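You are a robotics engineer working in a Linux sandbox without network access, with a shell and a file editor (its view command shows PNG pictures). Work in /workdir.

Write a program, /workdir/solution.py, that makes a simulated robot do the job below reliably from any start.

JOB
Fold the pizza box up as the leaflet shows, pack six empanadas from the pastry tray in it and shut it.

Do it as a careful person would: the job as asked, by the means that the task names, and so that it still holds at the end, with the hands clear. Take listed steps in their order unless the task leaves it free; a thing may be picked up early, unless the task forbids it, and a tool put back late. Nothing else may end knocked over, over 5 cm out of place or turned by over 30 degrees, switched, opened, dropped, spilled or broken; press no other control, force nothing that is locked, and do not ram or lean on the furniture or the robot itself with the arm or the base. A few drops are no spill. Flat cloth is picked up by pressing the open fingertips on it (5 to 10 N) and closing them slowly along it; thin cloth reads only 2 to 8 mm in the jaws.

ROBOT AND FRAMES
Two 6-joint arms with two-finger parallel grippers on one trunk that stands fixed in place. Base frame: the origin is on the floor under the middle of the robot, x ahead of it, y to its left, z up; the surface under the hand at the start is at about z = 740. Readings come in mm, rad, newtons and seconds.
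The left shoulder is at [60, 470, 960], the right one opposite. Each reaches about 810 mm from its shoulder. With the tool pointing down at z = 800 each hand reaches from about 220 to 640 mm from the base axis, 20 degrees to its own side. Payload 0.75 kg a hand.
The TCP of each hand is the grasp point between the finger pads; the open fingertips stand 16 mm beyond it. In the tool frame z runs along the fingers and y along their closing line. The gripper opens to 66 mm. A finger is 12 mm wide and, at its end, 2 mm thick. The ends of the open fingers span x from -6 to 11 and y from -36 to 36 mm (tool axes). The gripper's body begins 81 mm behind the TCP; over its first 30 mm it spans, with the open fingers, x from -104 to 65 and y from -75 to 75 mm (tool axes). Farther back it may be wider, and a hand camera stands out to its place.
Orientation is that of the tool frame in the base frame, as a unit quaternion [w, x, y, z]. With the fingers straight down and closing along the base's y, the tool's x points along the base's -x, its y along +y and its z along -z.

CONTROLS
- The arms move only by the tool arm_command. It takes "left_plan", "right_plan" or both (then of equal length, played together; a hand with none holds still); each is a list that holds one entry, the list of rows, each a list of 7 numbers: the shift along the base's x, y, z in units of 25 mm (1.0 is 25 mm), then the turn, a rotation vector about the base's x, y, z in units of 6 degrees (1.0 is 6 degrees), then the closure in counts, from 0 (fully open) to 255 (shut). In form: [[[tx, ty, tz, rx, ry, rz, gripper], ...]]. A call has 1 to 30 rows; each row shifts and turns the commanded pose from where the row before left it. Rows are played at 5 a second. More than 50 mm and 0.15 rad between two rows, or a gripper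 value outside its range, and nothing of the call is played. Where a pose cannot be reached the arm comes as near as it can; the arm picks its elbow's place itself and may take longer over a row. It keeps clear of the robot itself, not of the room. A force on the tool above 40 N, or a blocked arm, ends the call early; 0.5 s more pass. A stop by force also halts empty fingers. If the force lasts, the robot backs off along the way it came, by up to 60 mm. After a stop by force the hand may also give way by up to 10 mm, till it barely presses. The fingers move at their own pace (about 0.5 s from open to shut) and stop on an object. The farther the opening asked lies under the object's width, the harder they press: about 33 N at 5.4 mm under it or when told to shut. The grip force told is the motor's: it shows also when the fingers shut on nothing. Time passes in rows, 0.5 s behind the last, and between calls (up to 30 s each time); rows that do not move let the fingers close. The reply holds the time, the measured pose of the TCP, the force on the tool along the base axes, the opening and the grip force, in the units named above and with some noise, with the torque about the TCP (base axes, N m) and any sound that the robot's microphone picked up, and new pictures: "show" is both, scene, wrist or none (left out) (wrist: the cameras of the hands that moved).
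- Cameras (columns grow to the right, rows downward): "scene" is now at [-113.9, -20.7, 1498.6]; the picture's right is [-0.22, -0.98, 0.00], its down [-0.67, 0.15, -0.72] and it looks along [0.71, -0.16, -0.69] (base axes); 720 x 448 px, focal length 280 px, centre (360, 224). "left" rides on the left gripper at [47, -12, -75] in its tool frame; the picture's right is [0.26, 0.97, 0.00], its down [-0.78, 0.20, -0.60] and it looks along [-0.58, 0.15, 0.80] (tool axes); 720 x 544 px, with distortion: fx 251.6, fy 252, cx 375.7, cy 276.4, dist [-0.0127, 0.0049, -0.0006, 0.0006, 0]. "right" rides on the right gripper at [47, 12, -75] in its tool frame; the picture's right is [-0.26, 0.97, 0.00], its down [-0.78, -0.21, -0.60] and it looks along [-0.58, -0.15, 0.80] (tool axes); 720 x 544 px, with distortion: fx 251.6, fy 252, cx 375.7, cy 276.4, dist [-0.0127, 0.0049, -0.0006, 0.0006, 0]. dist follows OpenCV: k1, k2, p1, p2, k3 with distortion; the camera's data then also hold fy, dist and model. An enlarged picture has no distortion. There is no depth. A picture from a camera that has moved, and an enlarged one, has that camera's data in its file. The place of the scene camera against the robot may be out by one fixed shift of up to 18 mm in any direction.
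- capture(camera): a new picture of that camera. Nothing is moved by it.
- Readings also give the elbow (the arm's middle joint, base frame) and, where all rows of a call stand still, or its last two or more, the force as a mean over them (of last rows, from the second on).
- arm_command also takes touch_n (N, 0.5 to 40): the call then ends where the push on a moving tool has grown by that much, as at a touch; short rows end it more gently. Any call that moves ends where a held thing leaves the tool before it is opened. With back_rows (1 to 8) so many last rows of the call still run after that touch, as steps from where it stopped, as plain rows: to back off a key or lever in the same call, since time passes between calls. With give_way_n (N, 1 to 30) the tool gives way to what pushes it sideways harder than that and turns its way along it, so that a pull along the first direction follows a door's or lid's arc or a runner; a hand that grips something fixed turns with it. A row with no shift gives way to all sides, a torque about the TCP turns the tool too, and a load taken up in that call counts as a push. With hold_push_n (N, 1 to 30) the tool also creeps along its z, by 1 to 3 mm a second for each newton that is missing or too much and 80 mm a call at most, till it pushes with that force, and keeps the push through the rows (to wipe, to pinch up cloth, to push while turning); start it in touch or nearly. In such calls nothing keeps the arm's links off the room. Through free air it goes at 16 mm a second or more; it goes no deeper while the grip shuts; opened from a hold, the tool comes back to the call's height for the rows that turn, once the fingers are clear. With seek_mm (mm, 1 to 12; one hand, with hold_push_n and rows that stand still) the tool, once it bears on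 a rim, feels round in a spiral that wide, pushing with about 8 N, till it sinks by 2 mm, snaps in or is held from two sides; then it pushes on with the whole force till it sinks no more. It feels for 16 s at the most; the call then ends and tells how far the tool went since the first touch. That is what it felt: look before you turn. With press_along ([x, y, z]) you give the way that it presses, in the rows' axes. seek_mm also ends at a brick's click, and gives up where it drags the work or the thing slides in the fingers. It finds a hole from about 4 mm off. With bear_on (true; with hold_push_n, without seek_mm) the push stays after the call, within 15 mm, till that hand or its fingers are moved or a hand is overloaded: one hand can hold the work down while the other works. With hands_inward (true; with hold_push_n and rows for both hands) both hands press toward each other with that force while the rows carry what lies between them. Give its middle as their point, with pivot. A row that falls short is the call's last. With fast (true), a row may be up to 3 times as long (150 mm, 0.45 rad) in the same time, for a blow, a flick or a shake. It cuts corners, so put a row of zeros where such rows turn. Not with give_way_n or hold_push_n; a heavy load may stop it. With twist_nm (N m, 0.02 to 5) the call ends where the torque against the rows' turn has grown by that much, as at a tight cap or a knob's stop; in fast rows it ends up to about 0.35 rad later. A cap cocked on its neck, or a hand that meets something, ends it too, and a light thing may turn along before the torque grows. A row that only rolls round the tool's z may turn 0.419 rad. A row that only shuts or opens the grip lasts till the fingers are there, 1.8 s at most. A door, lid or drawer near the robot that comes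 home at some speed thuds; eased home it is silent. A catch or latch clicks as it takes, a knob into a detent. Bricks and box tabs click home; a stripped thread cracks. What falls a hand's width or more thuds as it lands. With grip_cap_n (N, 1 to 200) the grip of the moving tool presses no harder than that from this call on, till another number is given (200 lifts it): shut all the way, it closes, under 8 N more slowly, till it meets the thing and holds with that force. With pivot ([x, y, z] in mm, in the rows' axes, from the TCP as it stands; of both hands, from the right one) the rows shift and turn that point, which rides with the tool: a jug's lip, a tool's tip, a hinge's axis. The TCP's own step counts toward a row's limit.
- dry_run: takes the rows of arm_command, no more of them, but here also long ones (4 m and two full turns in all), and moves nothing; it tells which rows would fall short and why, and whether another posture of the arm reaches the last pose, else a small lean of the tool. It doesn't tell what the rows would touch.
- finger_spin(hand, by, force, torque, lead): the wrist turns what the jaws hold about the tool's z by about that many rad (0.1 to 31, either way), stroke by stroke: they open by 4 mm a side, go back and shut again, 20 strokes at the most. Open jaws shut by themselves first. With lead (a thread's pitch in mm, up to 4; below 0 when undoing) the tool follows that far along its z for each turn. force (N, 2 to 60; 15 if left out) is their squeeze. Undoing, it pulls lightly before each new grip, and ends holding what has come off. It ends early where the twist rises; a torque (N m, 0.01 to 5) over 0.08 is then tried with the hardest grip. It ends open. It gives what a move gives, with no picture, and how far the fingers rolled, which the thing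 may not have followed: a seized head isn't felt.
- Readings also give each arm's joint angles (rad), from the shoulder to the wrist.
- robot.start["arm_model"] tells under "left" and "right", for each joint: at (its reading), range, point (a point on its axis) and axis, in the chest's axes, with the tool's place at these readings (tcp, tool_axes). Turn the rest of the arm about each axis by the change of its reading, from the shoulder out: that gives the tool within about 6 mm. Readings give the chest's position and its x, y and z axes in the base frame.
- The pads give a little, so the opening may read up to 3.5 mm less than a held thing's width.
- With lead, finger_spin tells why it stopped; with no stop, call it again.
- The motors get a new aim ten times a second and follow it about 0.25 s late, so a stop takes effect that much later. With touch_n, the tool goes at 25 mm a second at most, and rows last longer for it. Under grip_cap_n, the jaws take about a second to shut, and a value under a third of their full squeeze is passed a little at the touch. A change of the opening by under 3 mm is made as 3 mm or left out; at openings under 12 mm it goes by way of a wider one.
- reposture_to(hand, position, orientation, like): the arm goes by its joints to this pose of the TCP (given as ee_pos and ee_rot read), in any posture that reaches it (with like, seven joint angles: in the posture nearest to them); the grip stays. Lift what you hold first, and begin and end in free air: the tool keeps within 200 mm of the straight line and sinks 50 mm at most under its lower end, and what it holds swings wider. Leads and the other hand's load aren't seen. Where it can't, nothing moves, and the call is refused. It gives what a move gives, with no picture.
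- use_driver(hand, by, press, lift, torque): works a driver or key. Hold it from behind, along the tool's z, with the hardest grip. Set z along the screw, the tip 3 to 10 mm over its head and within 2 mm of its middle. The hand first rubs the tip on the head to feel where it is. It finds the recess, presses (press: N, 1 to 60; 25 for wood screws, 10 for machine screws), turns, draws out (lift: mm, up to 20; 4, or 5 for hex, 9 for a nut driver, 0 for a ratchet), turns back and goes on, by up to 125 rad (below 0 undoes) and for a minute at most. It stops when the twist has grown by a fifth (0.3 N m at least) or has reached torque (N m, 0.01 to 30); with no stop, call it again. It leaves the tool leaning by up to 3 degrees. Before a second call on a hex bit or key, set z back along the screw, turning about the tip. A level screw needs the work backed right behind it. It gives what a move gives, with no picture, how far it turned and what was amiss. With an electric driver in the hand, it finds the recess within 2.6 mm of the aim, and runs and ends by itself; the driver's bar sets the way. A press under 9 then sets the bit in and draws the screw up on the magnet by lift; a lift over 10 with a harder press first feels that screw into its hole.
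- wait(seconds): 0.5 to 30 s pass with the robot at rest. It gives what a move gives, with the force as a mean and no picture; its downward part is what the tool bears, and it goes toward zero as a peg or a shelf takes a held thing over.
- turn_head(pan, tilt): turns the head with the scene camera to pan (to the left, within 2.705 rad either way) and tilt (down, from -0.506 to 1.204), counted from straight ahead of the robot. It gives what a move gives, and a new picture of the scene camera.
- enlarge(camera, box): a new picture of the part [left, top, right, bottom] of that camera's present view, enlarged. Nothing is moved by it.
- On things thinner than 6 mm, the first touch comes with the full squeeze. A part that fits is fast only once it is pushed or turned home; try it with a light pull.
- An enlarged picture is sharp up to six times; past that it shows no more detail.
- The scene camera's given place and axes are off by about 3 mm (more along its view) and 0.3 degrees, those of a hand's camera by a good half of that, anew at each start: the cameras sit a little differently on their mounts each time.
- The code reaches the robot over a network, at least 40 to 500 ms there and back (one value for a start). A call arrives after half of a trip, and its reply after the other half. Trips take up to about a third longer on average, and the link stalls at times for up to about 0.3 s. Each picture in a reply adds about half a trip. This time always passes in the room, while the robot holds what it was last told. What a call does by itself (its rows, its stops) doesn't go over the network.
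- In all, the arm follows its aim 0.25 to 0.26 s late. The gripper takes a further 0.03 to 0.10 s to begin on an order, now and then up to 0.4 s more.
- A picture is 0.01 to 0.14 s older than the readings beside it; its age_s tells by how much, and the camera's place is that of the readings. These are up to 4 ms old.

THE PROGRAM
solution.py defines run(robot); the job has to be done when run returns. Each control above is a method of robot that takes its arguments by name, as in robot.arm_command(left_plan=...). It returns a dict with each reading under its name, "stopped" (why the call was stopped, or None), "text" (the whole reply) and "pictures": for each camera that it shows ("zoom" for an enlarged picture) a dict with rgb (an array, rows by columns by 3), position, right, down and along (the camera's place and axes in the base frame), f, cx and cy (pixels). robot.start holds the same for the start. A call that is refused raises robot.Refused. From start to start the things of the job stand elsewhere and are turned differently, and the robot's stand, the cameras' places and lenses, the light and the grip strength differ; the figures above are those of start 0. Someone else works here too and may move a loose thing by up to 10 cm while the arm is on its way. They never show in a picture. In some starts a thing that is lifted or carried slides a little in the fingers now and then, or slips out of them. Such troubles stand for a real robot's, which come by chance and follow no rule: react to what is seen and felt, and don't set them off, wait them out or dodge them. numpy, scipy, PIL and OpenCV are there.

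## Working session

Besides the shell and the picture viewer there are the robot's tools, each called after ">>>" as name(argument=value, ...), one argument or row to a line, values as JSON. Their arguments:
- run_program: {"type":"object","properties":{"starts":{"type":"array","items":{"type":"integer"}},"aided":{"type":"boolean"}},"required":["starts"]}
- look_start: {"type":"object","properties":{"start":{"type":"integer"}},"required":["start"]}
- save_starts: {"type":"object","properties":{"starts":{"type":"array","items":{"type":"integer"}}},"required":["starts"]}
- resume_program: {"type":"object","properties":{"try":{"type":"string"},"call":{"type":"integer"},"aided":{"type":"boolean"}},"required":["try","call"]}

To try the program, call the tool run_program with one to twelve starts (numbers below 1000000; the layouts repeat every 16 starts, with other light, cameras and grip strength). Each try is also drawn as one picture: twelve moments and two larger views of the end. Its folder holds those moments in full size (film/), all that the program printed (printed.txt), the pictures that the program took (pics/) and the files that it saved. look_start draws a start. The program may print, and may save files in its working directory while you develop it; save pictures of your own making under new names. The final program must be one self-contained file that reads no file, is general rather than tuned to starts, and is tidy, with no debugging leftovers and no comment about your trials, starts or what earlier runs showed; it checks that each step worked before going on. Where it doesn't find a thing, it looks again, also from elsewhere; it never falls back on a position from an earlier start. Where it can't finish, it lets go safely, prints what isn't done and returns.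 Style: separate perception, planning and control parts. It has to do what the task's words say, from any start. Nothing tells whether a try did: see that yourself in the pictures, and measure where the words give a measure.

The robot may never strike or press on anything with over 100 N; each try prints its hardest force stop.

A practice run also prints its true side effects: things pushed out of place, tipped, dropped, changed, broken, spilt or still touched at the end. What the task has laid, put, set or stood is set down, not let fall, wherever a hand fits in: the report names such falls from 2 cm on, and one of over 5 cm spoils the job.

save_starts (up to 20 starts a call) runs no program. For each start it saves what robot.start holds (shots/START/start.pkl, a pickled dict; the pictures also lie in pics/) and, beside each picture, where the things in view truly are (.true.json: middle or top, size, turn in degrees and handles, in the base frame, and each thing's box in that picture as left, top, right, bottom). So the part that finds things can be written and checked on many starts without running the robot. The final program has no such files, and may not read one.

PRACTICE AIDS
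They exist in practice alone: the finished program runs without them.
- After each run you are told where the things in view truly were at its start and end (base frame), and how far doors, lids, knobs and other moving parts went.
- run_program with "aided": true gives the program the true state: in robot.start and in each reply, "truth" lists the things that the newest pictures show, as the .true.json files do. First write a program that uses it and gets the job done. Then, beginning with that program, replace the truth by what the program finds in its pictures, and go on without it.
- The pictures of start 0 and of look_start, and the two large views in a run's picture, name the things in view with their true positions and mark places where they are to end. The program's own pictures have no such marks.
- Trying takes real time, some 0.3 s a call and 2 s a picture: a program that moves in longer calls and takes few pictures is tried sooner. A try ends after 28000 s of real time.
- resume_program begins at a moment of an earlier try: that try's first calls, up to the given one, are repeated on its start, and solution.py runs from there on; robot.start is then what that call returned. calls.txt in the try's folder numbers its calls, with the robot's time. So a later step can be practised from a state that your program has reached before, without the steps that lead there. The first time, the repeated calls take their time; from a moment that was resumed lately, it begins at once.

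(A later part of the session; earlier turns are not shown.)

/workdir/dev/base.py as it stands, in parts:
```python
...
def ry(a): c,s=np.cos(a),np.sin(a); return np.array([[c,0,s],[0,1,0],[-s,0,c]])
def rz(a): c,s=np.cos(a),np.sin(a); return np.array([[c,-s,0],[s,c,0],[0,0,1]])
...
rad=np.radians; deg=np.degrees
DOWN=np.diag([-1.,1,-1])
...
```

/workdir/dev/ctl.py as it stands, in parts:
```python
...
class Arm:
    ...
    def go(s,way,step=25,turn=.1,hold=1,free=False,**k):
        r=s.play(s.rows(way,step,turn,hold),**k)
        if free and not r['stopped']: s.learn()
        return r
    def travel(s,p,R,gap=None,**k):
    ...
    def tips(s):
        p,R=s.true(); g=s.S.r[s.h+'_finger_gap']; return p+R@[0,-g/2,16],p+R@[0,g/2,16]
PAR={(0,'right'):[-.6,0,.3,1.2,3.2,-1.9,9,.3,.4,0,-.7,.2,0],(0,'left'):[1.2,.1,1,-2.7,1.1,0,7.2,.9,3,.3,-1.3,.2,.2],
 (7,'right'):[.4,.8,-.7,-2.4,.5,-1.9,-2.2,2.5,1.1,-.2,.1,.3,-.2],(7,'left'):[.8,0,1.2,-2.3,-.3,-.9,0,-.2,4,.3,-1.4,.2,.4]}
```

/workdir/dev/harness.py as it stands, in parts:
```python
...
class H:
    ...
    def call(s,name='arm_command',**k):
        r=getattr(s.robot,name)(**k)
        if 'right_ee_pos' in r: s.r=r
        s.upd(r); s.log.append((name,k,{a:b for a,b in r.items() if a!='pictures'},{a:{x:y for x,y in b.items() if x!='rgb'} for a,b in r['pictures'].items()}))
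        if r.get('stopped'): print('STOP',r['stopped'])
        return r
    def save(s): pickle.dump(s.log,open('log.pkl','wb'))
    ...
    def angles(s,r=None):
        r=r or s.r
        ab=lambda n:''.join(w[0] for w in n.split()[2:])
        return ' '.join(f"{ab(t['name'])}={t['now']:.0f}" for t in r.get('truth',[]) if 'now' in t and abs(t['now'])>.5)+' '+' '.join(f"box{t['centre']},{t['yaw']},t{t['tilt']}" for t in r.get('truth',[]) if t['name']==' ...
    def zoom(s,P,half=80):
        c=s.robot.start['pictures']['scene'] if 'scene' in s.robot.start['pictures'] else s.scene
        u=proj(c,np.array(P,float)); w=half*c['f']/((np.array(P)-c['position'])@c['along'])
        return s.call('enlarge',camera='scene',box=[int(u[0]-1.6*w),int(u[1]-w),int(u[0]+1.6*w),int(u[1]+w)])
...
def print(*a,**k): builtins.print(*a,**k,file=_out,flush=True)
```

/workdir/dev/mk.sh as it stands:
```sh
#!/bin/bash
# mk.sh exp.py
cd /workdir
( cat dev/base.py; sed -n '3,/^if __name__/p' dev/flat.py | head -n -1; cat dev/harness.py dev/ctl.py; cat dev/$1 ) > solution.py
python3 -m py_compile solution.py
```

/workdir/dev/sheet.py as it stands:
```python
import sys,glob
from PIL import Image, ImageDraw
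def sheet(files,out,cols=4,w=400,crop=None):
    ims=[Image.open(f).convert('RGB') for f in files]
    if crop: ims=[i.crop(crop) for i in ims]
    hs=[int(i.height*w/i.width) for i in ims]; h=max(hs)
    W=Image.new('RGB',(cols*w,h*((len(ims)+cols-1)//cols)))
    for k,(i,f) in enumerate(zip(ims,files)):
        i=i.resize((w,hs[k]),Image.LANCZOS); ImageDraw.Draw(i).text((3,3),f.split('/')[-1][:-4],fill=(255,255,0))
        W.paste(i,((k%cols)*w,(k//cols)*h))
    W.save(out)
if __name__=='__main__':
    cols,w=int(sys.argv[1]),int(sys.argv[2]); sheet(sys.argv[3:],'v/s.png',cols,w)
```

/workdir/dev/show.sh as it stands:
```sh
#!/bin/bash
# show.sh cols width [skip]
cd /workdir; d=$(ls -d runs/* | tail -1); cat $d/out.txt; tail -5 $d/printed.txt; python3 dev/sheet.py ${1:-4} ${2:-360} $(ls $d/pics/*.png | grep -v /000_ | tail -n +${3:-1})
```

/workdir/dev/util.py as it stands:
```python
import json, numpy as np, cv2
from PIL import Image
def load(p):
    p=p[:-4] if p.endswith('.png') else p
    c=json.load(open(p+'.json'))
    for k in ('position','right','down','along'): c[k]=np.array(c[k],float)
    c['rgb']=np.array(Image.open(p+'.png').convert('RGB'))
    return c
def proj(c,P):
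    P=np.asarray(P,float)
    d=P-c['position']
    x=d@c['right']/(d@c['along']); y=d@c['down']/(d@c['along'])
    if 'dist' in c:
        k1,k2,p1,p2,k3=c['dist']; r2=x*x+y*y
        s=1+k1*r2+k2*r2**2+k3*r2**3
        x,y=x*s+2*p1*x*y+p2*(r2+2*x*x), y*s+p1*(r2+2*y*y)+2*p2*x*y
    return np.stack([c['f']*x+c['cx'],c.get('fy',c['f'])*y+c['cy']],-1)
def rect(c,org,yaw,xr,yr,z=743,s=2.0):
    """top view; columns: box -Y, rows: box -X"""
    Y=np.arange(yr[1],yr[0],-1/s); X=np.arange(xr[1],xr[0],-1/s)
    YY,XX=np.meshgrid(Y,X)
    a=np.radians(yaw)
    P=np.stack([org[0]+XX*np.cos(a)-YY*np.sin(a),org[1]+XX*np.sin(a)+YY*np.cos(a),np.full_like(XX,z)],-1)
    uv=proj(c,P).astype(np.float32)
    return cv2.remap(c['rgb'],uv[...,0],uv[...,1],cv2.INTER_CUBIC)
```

```bash
cd /workdir; dev/show.sh 3 480 1
```

```text
down A [-112.36    0.74    3.38] B [-178.2     0.79    0.5 ] gap 65.9 0.3 F [-4.06 -2.71 29.6 ]  box[445.0, -273.0, 742.0],-159.0,t0
shut A [-111.97    1.49    3.34] B [-169.41    1.15    0.68] gap 57.5 4.9 F [-10.28  -2.44  19.4 ]  box[452.0, -269.0, 741.0],-159.0,t0
roll A [-107.28    3.27    4.67] B [-152.12    3.03   35.29] gap 54.3 0.0 F [-6.12 -0.84 15.6 ]  box[456.0, -267.0, 741.0],-159.0,t0
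roll A [-107.41    3.51    4.89] B [-143.62    3.14   40.52] gap 50.8 0.1 F [-1.68 -0.74 17.2 ]  box[456.0, -267.0, 741.0],-159.0,t0
open A [-106.35    3.73    5.43] B [-153.49    3.43   51.05] gap 65.6 0.1 F [7.49 1.6  1.9 ]  box[457.0, -268.0, 741.0],-159.0,t0
back A [-106.1     3.13    8.04] B [-171.6     2.28    0.84] gap 65.9 0.8 F [-2.94 -1.22 21.3 ]  box[458.0, -268.0, 741.0],-160.0,t0
```

View /workdir/v/s.png

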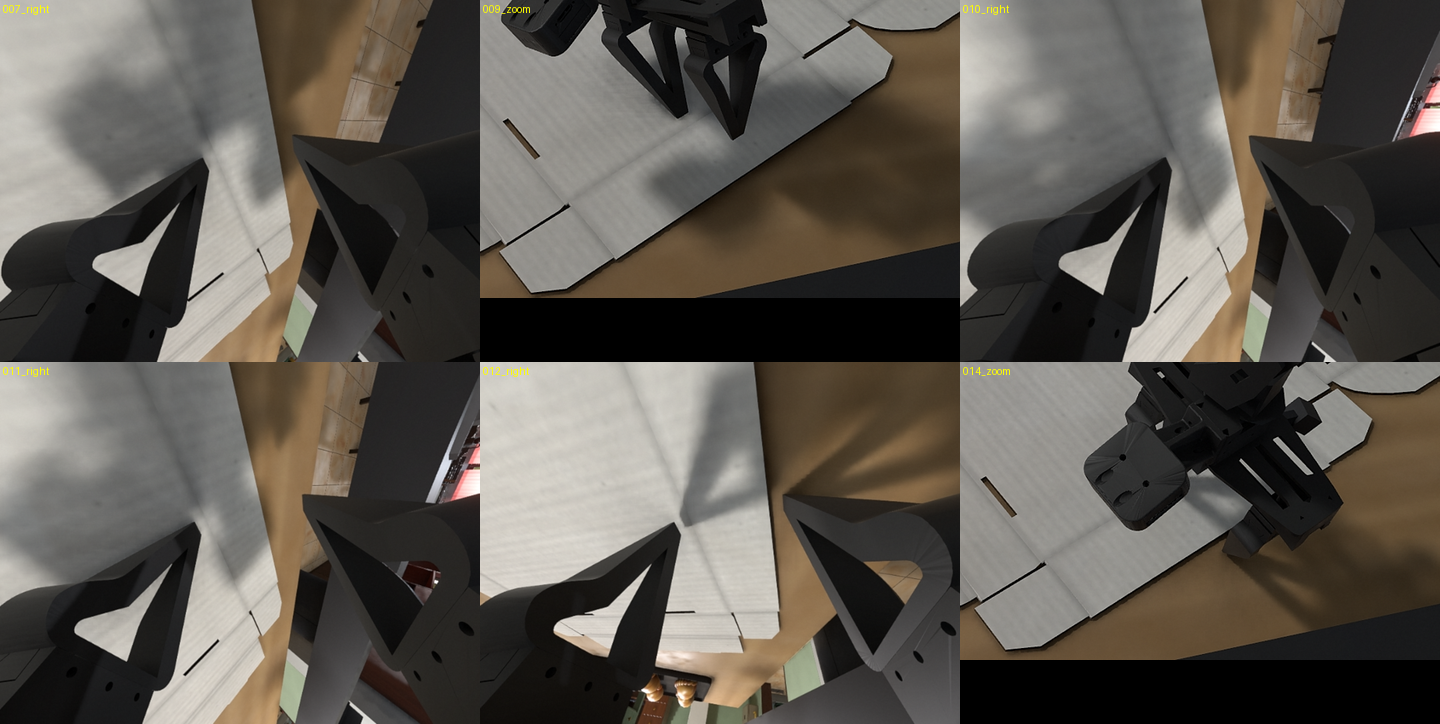

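```bash
cd /workdir; cat >> dev/ctl.py <<'E'
PIV={'pizza box':(0,0),'back wall':(0,-111.6),'front wall':(0,111.6),'left side':(126.5,0),'right side':(-126.5,0)}
def truebox(S,r=None):
    r=r or S.call('capture',camera='scene'); a=[];b=[];dirs=[]
    for t in r['truth']:
        n=t['name'].replace('pizza box ','')
        if n in PIV: a.append(PIV[n]); b.append(t.get('pivot',t['centre'])[:2])
        if n=='pizza box': y0=t['yaw']+180
    a=np.array(a,float);b=np.array(b,float);a0,b0=a.mean(0),b.mean(0);Hh=(a-a0).T@(b-b0)
    y=np.arctan2(Hh[0,1]-Hh[1,0],Hh[0,0]+Hh[1,1]) if len(a)>2 else rad(y0)
    return np.r_[b0-rz(y)[:2,:2]@a0,740],deg(y)
E
cat > dev/e2.py <<'E'
def run(robot):
    S=H(robot); h='right'; A=Arm(S,h,PAR[0,h])
    org,yaw=np.array([444.9,-273,740]),21.24
    def tool(a,roll,gap):
        R=B@ry(rad(roll))@rz(rad(90))@DOWN   # tool y = -X(box)
        return org+B@a+R@[0,gap/2,-16],R,gap
    def rep(n):
        a,b=[B.T@(t-org) for t in A.tips()]
        print(n,'A',a,'B',b,'gap',S.r['right_finger_gap'],S.r['right_finger_force'],'F',B.T@S.r['right_force'],S.angles())
    for k,(r0,z,cap,g) in enumerate(((-1.3,-1,8,54),(-1.3,-3,14,54),(-1.0,-4,20,54))):
        if k: org,yaw=truebox(S,S.r)
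        B=rz(rad(yaw)); print('trial',r0,z,cap,g,org,yaw)
        A.travel(*tool((-112.5,0,40),r0,66))
        A.go([tool((-112.5,0,20),r0,66)],free=True)
        A.go([tool((-112.5,0,9),r0,66)],free=True)
        A.go([tool((-112.5,0,z),r0,66)],hold=1,step=4); rep('down')
        A.go([tool((-112.5,0,z),r0,g)],hold=3,grip_cap_n=cap); rep('shut')
        for roll in (4,8,12,16,21,26,32):
            A.go([tool((-110,0,z),roll,g)],hold=0,turn=0.05,show='wrist'); rep('roll')
            if S.r['right_finger_force']<2: break
        A.go([tool((-110,0,20),roll,66)],hold=3,show='both'); rep('open')
    S.save()
E
dev/mk.sh e2.py
```

```text
(no output)
```

>>> run_program(
  starts=[0],
  aided=true,
)

```text
start 0: the program ran to its end; ended at 40 s after 28 calls; force stops 0; side effects: none; picture: runs/010_start0/film.png
truly, at the start (base frame, mm): pizza box middle [445.0, -273.0, 741.0], turned -159.0 degrees; empanada middle [450.0, 221.0, 758.0], turned -95.0 degrees; pizza box inside top [445.0, -274.0, 743.0], turned -159.0 degrees; empanada middle [360.0, 110.0, 758.0], turned -96.0 degrees; empanada middle [443.0, 105.0, 758.0], turned -90.0 degrees; empanada middle [367.0, 226.0, 758.0], turned -89.0 degrees; empanada middle [526.0, 100.0, 758.0], turned -97.0 degrees; empanada middle [533.0, 216.0, 758.0], turned -91.0 degrees; pastry tray middle [447.0, 163.0, 746.0], turned -93.0 degrees; pizza box right front ear middle [254.0, -200.0, 741.0], turned to 0.0 degrees (shut 90.0, open 0.0); pizza box inner wall middle [375.0, -95.0, 741.0], turned to 0.0 degrees (shut 90.0, open 0.0); pizza box wall top middle [385.0, -120.0, 741.0], turned to -0.0 degrees (shut 90.0, open 0.0); pizza box front wall middle [395.0, -146.0, 741.0],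 turned to -0.0 degrees (shut 90.0, open 0.0); pizza box right side middle [304.0, -328.0, 741.0], turned to 0.0 degrees (shut 90.0, open 0.0); pizza box left front ear middle [535.0, -90.0, 741.0], turned to 0.0 degrees (shut 90.0, open 0.0)
truly, at the end (base frame, mm): pizza box middle [491.0, -254.0, 742.0], turned -159.0 degrees; empanada middle [450.0, 221.0, 758.0], turned -95.0 degrees; pizza box inside top [491.0, -256.0, 743.0], turned -159.0 degrees; empanada middle [360.0, 110.0, 758.0], turned -96.0 degrees; empanada middle [443.0, 105.0, 758.0], turned -90.0 degrees; empanada middle [367.0, 226.0, 758.0], turned -89.0 degrees; empanada middle [526.0, 100.0, 758.0], turned -97.0 degrees; empanada middle [533.0, 216.0, 758.0], turned -91.0 degrees; pizza box right side middle [349.0, -307.0, 742.0], turned to 1.0 degrees (shut 90.0, open 0.0); pizza box right back ear middle [397.0, -434.0, 742.0], turned to 0.2 degrees (shut 90.0, open 0.0); pizza box right front ear middle [301.0, -178.0, 742.0], turned to 0.1 degrees (shut 90.0, open 0.0); pizza box front wall middle [443.0, -127.0, 742.0], turned to 0.0 degrees (shut 90.0, open 0.0); pizza box back wall middle [539.0, -382.0, 742.0], turned to 0.0 degrees (shut 90.0, open 0.0); pizza box wall top middle [433.0, -100.0, 742.0], turned to -0.0 degrees (shut 90.0, open 0.0); pizza box inner wall middle [424.0, -75.0, 742.0], turned to -0.0 degrees (shut 90.0, open 0.0); pastry tray middle [447.0, 163.0, 746.0], turned -93.0 degrees
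truly, parts that move: pizza box right front ear turns from 90 (shut) to 0 (open) degrees: 0 at the start, 0 to 0.1 on the way, 0.1 at the end; pizza box inner wall turns from 90 (shut) to 0 (open) degrees: 0 at the start, 0 to 0 on the way, -0 at the end; pizza box wall top turns from 90 (shut) to 0 (open) degrees: -0 at the start, -0 to -0 on the way, -0 at the end; pizza box front wall turns from 90 (shut) to 0 (open) degrees: -0 at the start, -0 to 0.1 on the way, 0 at the end; pizza box right side turns from 90 (shut) to 0 (open) degrees: 0 at the start, 0 to 16 on the way, 1 at the end; pizza box left front ear turns from 90 (shut) to 0 (open) degrees: 0 at the start, 0 to 0 on the way, 0 at the end; pizza box right back ear turns from 90 (shut) to 0 (open) degrees: 0 at the start, 0 to 0.2 on the way, 0.2 at the end; pizza box back wall turns from 90 (shut) to 0 (open) degrees: -0 at the start, -0 to 0.1 on the way, 0 at the end
```

```bash
cd /workdir; dev/show.sh 3 480 1
```

```text
trial -1.3 -1 8 54 [ 444.9 -273.   740. ] 21.24
down A [-112.36    0.73    3.32] B [-177.13    1.09    1.54] gap 64.8 0.2 F [-8.23 -1.31 22.5 ]  box[446.0, -272.0, 741.0],-159.0,t0
shut A [-106.99    1.88    3.34] B [-167.77    1.7     1.55] gap 60.8 7.4 F [-12.08  -0.45  19.7 ]  box[453.0, -268.0, 741.0],-158.0,t0
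roll A [-104.42    2.78    3.5 ] B [-164.01    2.67    7.17] gap 59.7 9.0 F [-10.09  -1.66  17.9 ] rs=6 box[456.0, -266.0, 741.0],-159.0,t0
roll A [-104.43    2.88    3.56] B [-163.35    2.82   11.1 ] gap 59.4 7.7 F [-10.24  -1.49  19.7 ] rs=11 box[456.0, -266.0, 741.0],-159.0,t0
roll A [-104.69    3.08    3.7 ] B [-156.93    3.     13.77] gap 53.2 0.0 F [-4.8  -0.49 14.1 ]  box[456.0, -266.0, 741.0],-159.0,t0
open A [-107.6     3.     19.58] B [-172.08    2.97   33.21] gap 65.9 0.0 F [ 3.18  1.02 -2.4 ]  box[460.0, -266.0, 741.0],-159.0,t0
trial -1.3 -3 14 54 [ 460.34 -265.6   740.  ] 20.651643199360905
down A [-110.66   -0.86    3.21] B [-175.72   -0.26    0.75] gap 65.1 0.2 F [-7.6  -1.73 24.9 ]  box[462.0, -265.0, 741.0],-160.0,t0
shut A [-108.09   -0.93    3.32] B [-167.75   -0.84    0.99] gap 59.7 12.8 F [-10.23  -0.21  18.9 ]  box[469.0, -262.0, 741.0],-159.0,t0
roll A [-107.67   -0.46    3.45] B [-165.87   -0.26    6.89] gap 58.3 12.7 F [-11.92  -1.28  19.2 ] rs=7 box[470.0, -262.0, 741.0],-159.0,t0
roll A [-107.28   -0.23    3.82] B [-164.96   -0.18   10.76] gap 58.1 12.7 F [-10.92  -0.91  19.3 ] rs=11 box[470.0, -262.0, 741.0],-159.0,t0
roll A [-107.35   -0.47    3.52] B [-164.08   -0.26   14.56] gap 57.8 11.1 F [-10.21  -0.43  18.3 ] rs=16 box[470.0, -262.0, 741.0],-159.0,t0
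roll A [-107.65   -0.11    4.07] B [-159.36    0.08   17.81] gap 53.5 0.2 F [-6.04  0.14 15.1 ]  box[470.0, -262.0, 741.0],-159.0,t0
open A [-110.6   -2.    21.5] B [-174.03   -1.53   39.36] gap 65.9 0.1 F [ 4.02  0.73 -4.1 ]  box[473.0, -261.0, 742.0],-159.0,t0
trial -1.0 -4 20 54 [ 473.32 -260.78  740.  ] 20.789278042129265
down A [-112.15    0.78    3.27] B [-176.63    0.98    1.8 ] gap 64.5 0.1 F [-12.41   0.    24.6 ]  box[476.0, -260.0, 741.0],-159.0,t0
shut A [-107.34    0.98    3.42] B [-163.21    1.19    1.56] gap 55.9 7.7 F [-11.45   0.28  19.9 ]  box[486.0, -256.0, 741.0],-160.0,t0
roll A [-105.35    1.48    3.58] B [-160.86    1.64    6.73] gap 55.6 5.4 F [-11.46  -0.04  19.6 ] rs=6 box[488.0, -256.0, 741.0],-160.0,t0
roll A [-105.3     1.62    3.69] B [-160.29    1.79   10.36] gap 55.4 5.1 F [-9.15 -1.55 18.2 ] rs=11 box[488.0, -256.0, 741.0],-160.0,t0
roll A [-105.18    1.74    3.89] B [-157.15    1.98   13.76] gap 52.9 0.1 F [-6.67  0.18 15.5 ] rs=1 box[488.0, -256.0, 741.0],-160.0,t0
open A [-107.74    0.07   22.04] B [-172.26    0.35   35.47] gap 65.9 0.0 F [ 3.71  0.2  -2.5 ] rs=1 box[491.0, -254.0, 742.0],-159.0,t0
```

```bash
cd /workdir; cat > dev/r2.py <<'E'
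from util import *
W=[]
for s in (0,2,4,5,7,11,13,15):
    c=load(f'shots/{s}/pics/000_scene')
    im=rect(c,(0,0),0,(50,1050),(-1000,500),s=.3,z=740)
    for y in range(-1000,501,100):
        u=int((500-y)*.3); cv2.line(im,(u,0),(u,300),(255,0,0) if y==0 else (90,90,255),1) if y%500==0 else cv2.line(im,(u,295),(u,300),(255,255,0))
    for x in range(100,1001,100):
        u=int((1050-x)*.3); cv2.line(im,(0,u),(6,u),(255,255,0)); cv2.putText(im,str(x),(8,u+4),0,0.3,(255,255,0))
    cv2.putText(im,str(s),(400,20),0,0.6,(255,255,0))
    W.append(im)
W.append(W[0]*0)
Image.fromarray(np.vstack([np.hstack(W[i:i+3]) for i in (0,3,6)])).save('v/r.png')
E
python3 dev/r2.py
```

```text
(no output)
```

View /workdir/v/r.png

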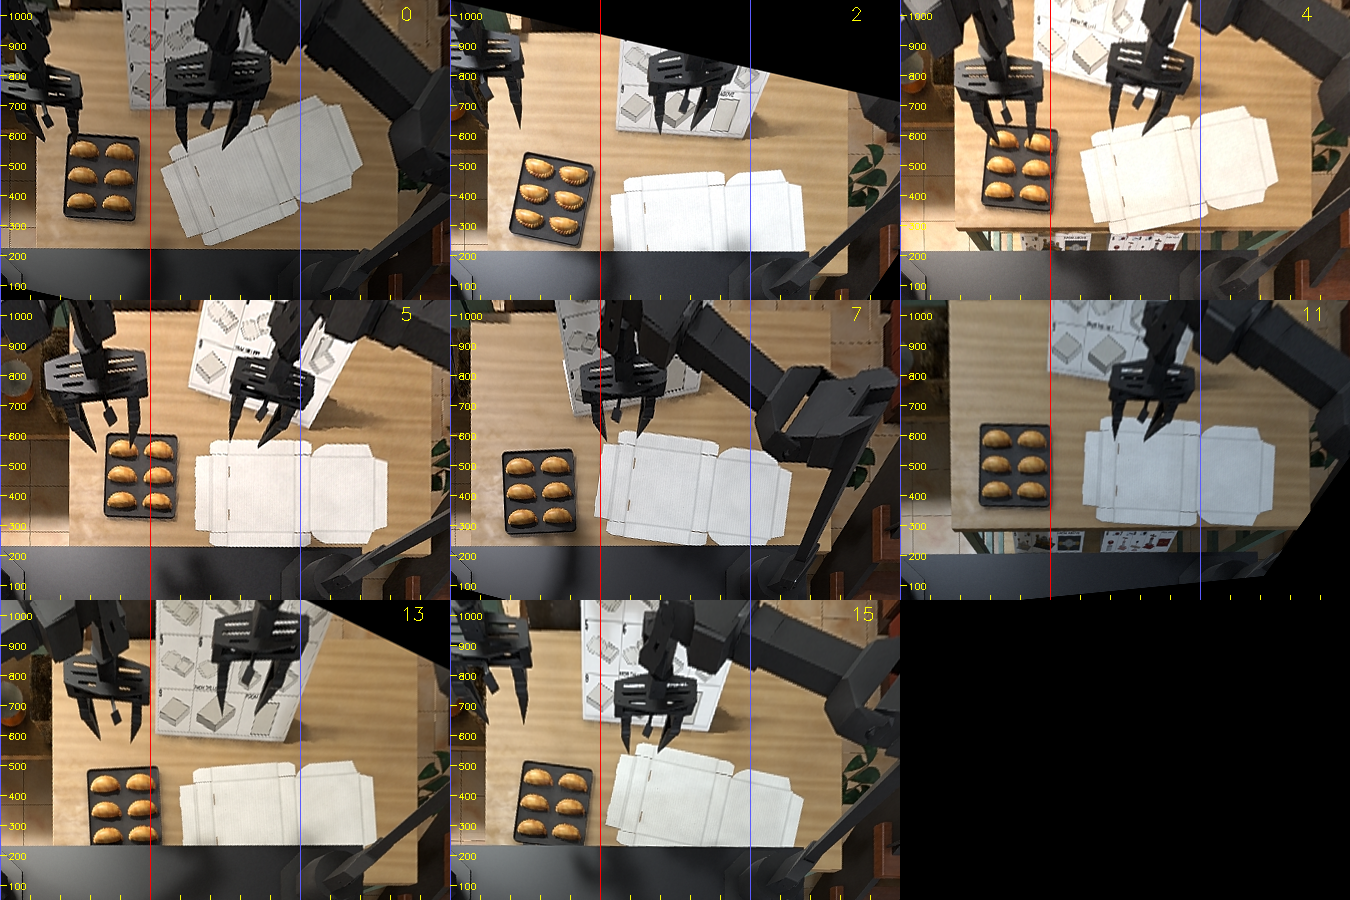

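```bash
cd /workdir; cat >> dev/ctl.py <<'E'
PAR[1,'right']=[-.7,-.5,1.4,2,-1.9,.9,-6,-2.4,-1.2,.2,-1.4,-.3,0]; PAR[1,'left']=[.1,.3,.4,-.2,-1.1,.7,-2.4,2,5.8,0,-.3,.1,.2]
E
cat > dev/e5.py <<'E'
def run(robot):
    S=H(robot); h='right'; A=Arm(S,h,PAR[1,h])
    org,yaw=np.array([455.4,-302.7,740]),0; B=rz(rad(yaw))
    def tool(a,roll,gap):
        R=B@ry(rad(roll))@rz(rad(90))@DOWN   # tool y = -X(box)
        return org+B@a+R@[0,gap/2,-16],R,gap
    def rep(n):
        a,b=[B.T@(t-org) for t in A.tips()]
        print(n,'A',a,'B',b,'gap',S.r['right_finger_gap'],S.r['right_finger_force'],'F',B.T@S.r['right_force'],S.angles())
    A.travel(*tool((30,-60,40),0,60))
    A.go([tool((30,-60,15),0,60)],free=True)
    A.go([tool((30,-60,1),0,60)],step=4); rep('down')
    A.go([tool((-15,-60,1),0,60)],step=6); rep('drag')
    A.go([tool((-15,-60,40),0,60)],free=True,show='scene'); rep('up')
    org,yaw=truebox(S,S.r); B=rz(rad(yaw)); print(org,yaw)
    A.travel(*tool((-117,0,40),-20,66))
    A.go([tool((-117,0,15),-20,66)],free=True,show='wrist')
    A.go([tool((-117,0,0),-20,66)],step=4,show='wrist'); rep('down')
    S.zoom(org+B@[-150,0,0],100)
    A.go([tool((-117,0,0),-20,48)],hold=3,grip_cap_n=8,show='wrist'); rep('shut')
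    for roll,g in ((-15,48),(-10,48),(-5,48),(0,47),(5,45),(10,42),(10,36),(10,30),(5,22),(0,15),(0,8)):
        A.go([tool((-117,0,0),roll,g)],hold=1,turn=0.05,show='wrist'); rep('roll')
    A.go([tool((-117,0,0),0,66)],hold=3,show='wrist'); rep('open')
    S.save()
E
dev/mk.sh e5.py
```

```text
(no output)
```

>>> run_program(
  starts=[1],
  aided=true,
)

```text
start 1: the program ran to its end; ended at 35 s after 22 calls; force stops 2, the hardest at 63 N; side effects: none; picture: runs/011_start1/film.png
truly, at the start (base frame, mm): pizza box middle [456.0, -303.0, 741.0], turned -180.0 degrees; empanada middle [372.0, 192.0, 758.0], turned 6.0 degrees; pizza box inside top [456.0, -304.0, 743.0], turned -180.0 degrees; empanada middle [377.0, 109.0, 758.0], turned 2.0 degrees; empanada middle [498.0, 33.0, 758.0], turned 1.0 degrees; empanada middle [488.0, 199.0, 758.0], turned 0.0 degrees; empanada middle [493.0, 116.0, 758.0], turned 7.0 degrees; empanada middle [382.0, 26.0, 758.0], turned 8.0 degrees; pastry tray middle [435.0, 113.0, 746.0], turned 4.0 degrees; pizza box right front ear middle [304.0, -165.0, 741.0], turned to 0.0 degrees (shut 90.0, open 0.0); pizza box wall top middle [455.0, -139.0, 741.0], turned to -0.0 degrees (shut 90.0, open 0.0); pizza box inner wall middle [455.0, -111.0, 741.0], turned to 0.0 degrees (shut 90.0, open 0.0); pizza box front wall middle [455.0, -166.0, 741.0], turned to -0.0 degrees (shut 90.0, open 0.0); pizza box right side middle [304.0, -303.0, 741.0], turned to 0.0 degrees (shut 90.0, open 0.0); pizza box left front ear middle [606.0, -165.0, 741.0], turned to 0.0 degrees (shut 90.0, open 0.0); pizza box right back ear middle [305.0, -439.0, 741.0], turned to 0.0 degrees (shut 90.0, open 0.0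)
truly, at the end (base frame, mm): pizza box middle [466.0, -302.0, 742.0], turned -179.0 degrees; empanada middle [372.0, 192.0, 758.0], turned 6.0 degrees; pizza box inside top [466.0, -304.0, 743.0], turned -179.0 degrees; empanada middle [377.0, 109.0, 758.0], turned 2.0 degrees; empanada middle [498.0, 33.0, 758.0], turned 1.0 degrees; empanada middle [488.0, 199.0, 758.0], turned 0.0 degrees; empanada middle [493.0, 116.0, 758.0], turned 7.0 degrees; empanada middle [382.0, 26.0, 758.0], turned 8.0 degrees; pizza box right side middle [315.0, -304.0, 742.0], turned to -0.0 degrees (shut 90.0, open 0.0); pizza box right front ear middle [314.0, -166.0, 742.0], turned to 1.3 degrees (shut 90.0, open 0.0); pizza box right back ear middle [317.0, -439.0, 742.0], turned to 1.3 degrees (shut 90.0, open 0.0); pizza box front wall middle [465.0, -166.0, 742.0], turned to 0.0 degrees (shut 90.0, open 0.0); pizza box back wall middle [468.0, -438.0, 742.0], turned to -0.0 degrees (shut 90.0, open 0.0); pizza box wall top middle [465.0, -138.0, 742.0], turned to 0.0 degrees (shut 90.0, open 0.0); pizza box inner wall middle [464.0, -111.0, 742.0], turned to -0.0 degrees (shut 90.0, open 0.0); pastry tray middle [435.0, 113.0, 746.0], turned 4.0 degrees
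truly, parts that move: pizza box right front ear turns from 90 (shut) to 0 (open) degrees: 0 at the start, 0 to 1.3 on the way, 1.3 at the end; pizza box wall top turns from 90 (shut) to 0 (open) degrees: -0 at the start, -0 to -0 on the way, 0 at the end; pizza box inner wall turns from 90 (shut) to 0 (open) degrees: 0 at the start, 0 to 0 on the way, -0 at the end; pizza box front wall turns from 90 (shut) to 0 (open) degrees: -0 at the start, -0 to -0 on the way, 0 at the end; pizza box right side turns from 90 (shut) to 0 (open) degrees: 0 at the start, -0.1 to 0 on the way, -0 at the end; pizza box left front ear turns from 90 (shut) to 0 (open) degrees: 0 at the start, 0 to 0 on the way, 0 at the end; pizza box right back ear turns from 90 (shut) to 0 (open) degrees: 0 at the start, 0 to 1.4 on the way, 1.3 at the end; pizza box back wall turns from 90 (shut) to 0 (open) degrees: -0 at the start, -0 to -0 on the way, -0 at the end
```

```bash
cd /workdir; dev/show.sh 6 240 1
```

```text
down A [ 29.27 -60.14   2.29] B [-30.73 -60.23   2.23] gap 60.0 0.0 F [0.9 0.4 2. ]  box[456.0, -303.0, 741.0],-180.0,t0
drag A [-15.29 -59.69   1.9 ] B [-75.29 -59.65   1.61] gap 60.0 0.0 F [ 5.1  0.8 -2.9]  box[455.0, -303.0, 741.0],-180.0,t0
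up A [-16.54 -59.97  40.7 ] B [-76.54 -59.95  40.59] gap 60.0 0.1 F [-0.6 -0.3 -3.7]  box[455.0, -303.0, 741.0],-180.0,t0
[ 454.6 -302.6  740. ] 0.23979141718545105
STOP stopped in row 2 (right hand): the force on the tool passed its limit at 63 N (the readings are from after the stop); the commanded pose is now the measured one
down A [-110.38    7.04   25.75] B [-170.96    7.      1.64] gap 65.2 0.0 F [0.6 0.8 2.2] rfe=1 rbe=1 box[459.0, -300.0, 742.0],-180.0,t0
STOP stopped in row 3 (right hand): the force on the tool passed its limit at 52 N (the readings are from after the stop); the commanded pose is now the measured one
shut A [-106.58    8.9    24.39] B [-161.08    9.36    1.78] gap 59.0 0.1 F [-1.  -1.   7.8] rfe=1 rbe=1 box[468.0, -298.0, 742.0],-180.0,t0
roll A [-111.43    8.48   15.56] B [-158.31    8.18    1.28] gap 49.0 1.1 F [-13.71  -2.14  29.5 ] rfe=1 rbe=1 box[470.0, -299.0, 741.0],-180.0,t0
roll A [-110.91    7.82   10.95] B [-157.93    7.85    1.3 ] gap 48.0 0.0 F [-3.6   0.22  9.3 ] rfe=1 rbe=1 box[470.0, -300.0, 741.0],180.0,t0
roll A [-113.4     4.16    6.38] B [-161.14    4.39    1.4 ] gap 48.0 0.0 F [-2.31 -1.29  4.4 ] rfe=1 rbe=1 box[468.0, -302.0, 742.0],-180.0,t0
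roll A [-115.84    1.71    4.14] B [-164.03    1.79    3.74] gap 48.2 0.1 F [-3.41 -1.39  0.9 ] rfe=1 rbe=1 box[467.0, -302.0, 742.0],-179.0,t0
roll A [-115.98    1.2     3.78] B [-161.03    1.09    7.4 ] gap 45.2 0.0 F [-4.01 -2.48  0.9 ] rfe=1 rbe=1 box[467.0, -302.0, 742.0],-179.0,t0
roll A [-115.89    1.54    4.72] B [-157.49    1.78   11.79] gap 42.2 0.1 F [-4.21 -1.78  1.2 ] rfe=1 rbe=1 box[467.0, -302.0, 742.0],-179.0,t0
roll A [-114.75    1.11    4.58] B [-150.05    1.05   10.51] gap 35.8 0.0 F [-3.51 -2.59  1.2 ] rfe=1 rbe=1 box[467.0, -302.0, 742.0],-179.0,t0
roll A [-115.64    1.25    4.4 ] B [-145.04    1.21    9.32] gap 29.8 0.1 F [-3.   -1.19  1.9 ] rfe=1 rbe=1 box[467.0, -302.0, 742.0],-179.0,t0
roll A [-115.96    1.34    4.7 ] B [-137.69    1.36    6.45] gap 21.8 0.0 F [ 4.11  2.48 -3.2 ] rfe=1 rbe=1 box[467.0, -302.0, 742.0],-179.0,t0
roll A [-116.48    1.23    3.99] B [-131.28    1.23    3.94] gap 14.8 0.0 F [ 3.91  1.48 -3.3 ] rfe=1 rbe=1 box[467.0, -302.0, 742.0],-179.0,t0
roll A [-115.51    0.91    3.62] B [-123.01    0.89    3.55] gap 7.5 0.1 F [-3.81 -1.98  0.7 ] rfe=1 rbe=1 box[467.0, -302.0, 742.0],-179.0,t0
open A [-116.34    1.03    3.67] B [-182.34    1.06    2.94] gap 66.0 0.0 F [ 4.51  1.98 -2.9 ] rfe=1 rbe=1 box[466.0, -302.0, 742.0],-179.0,t0
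```

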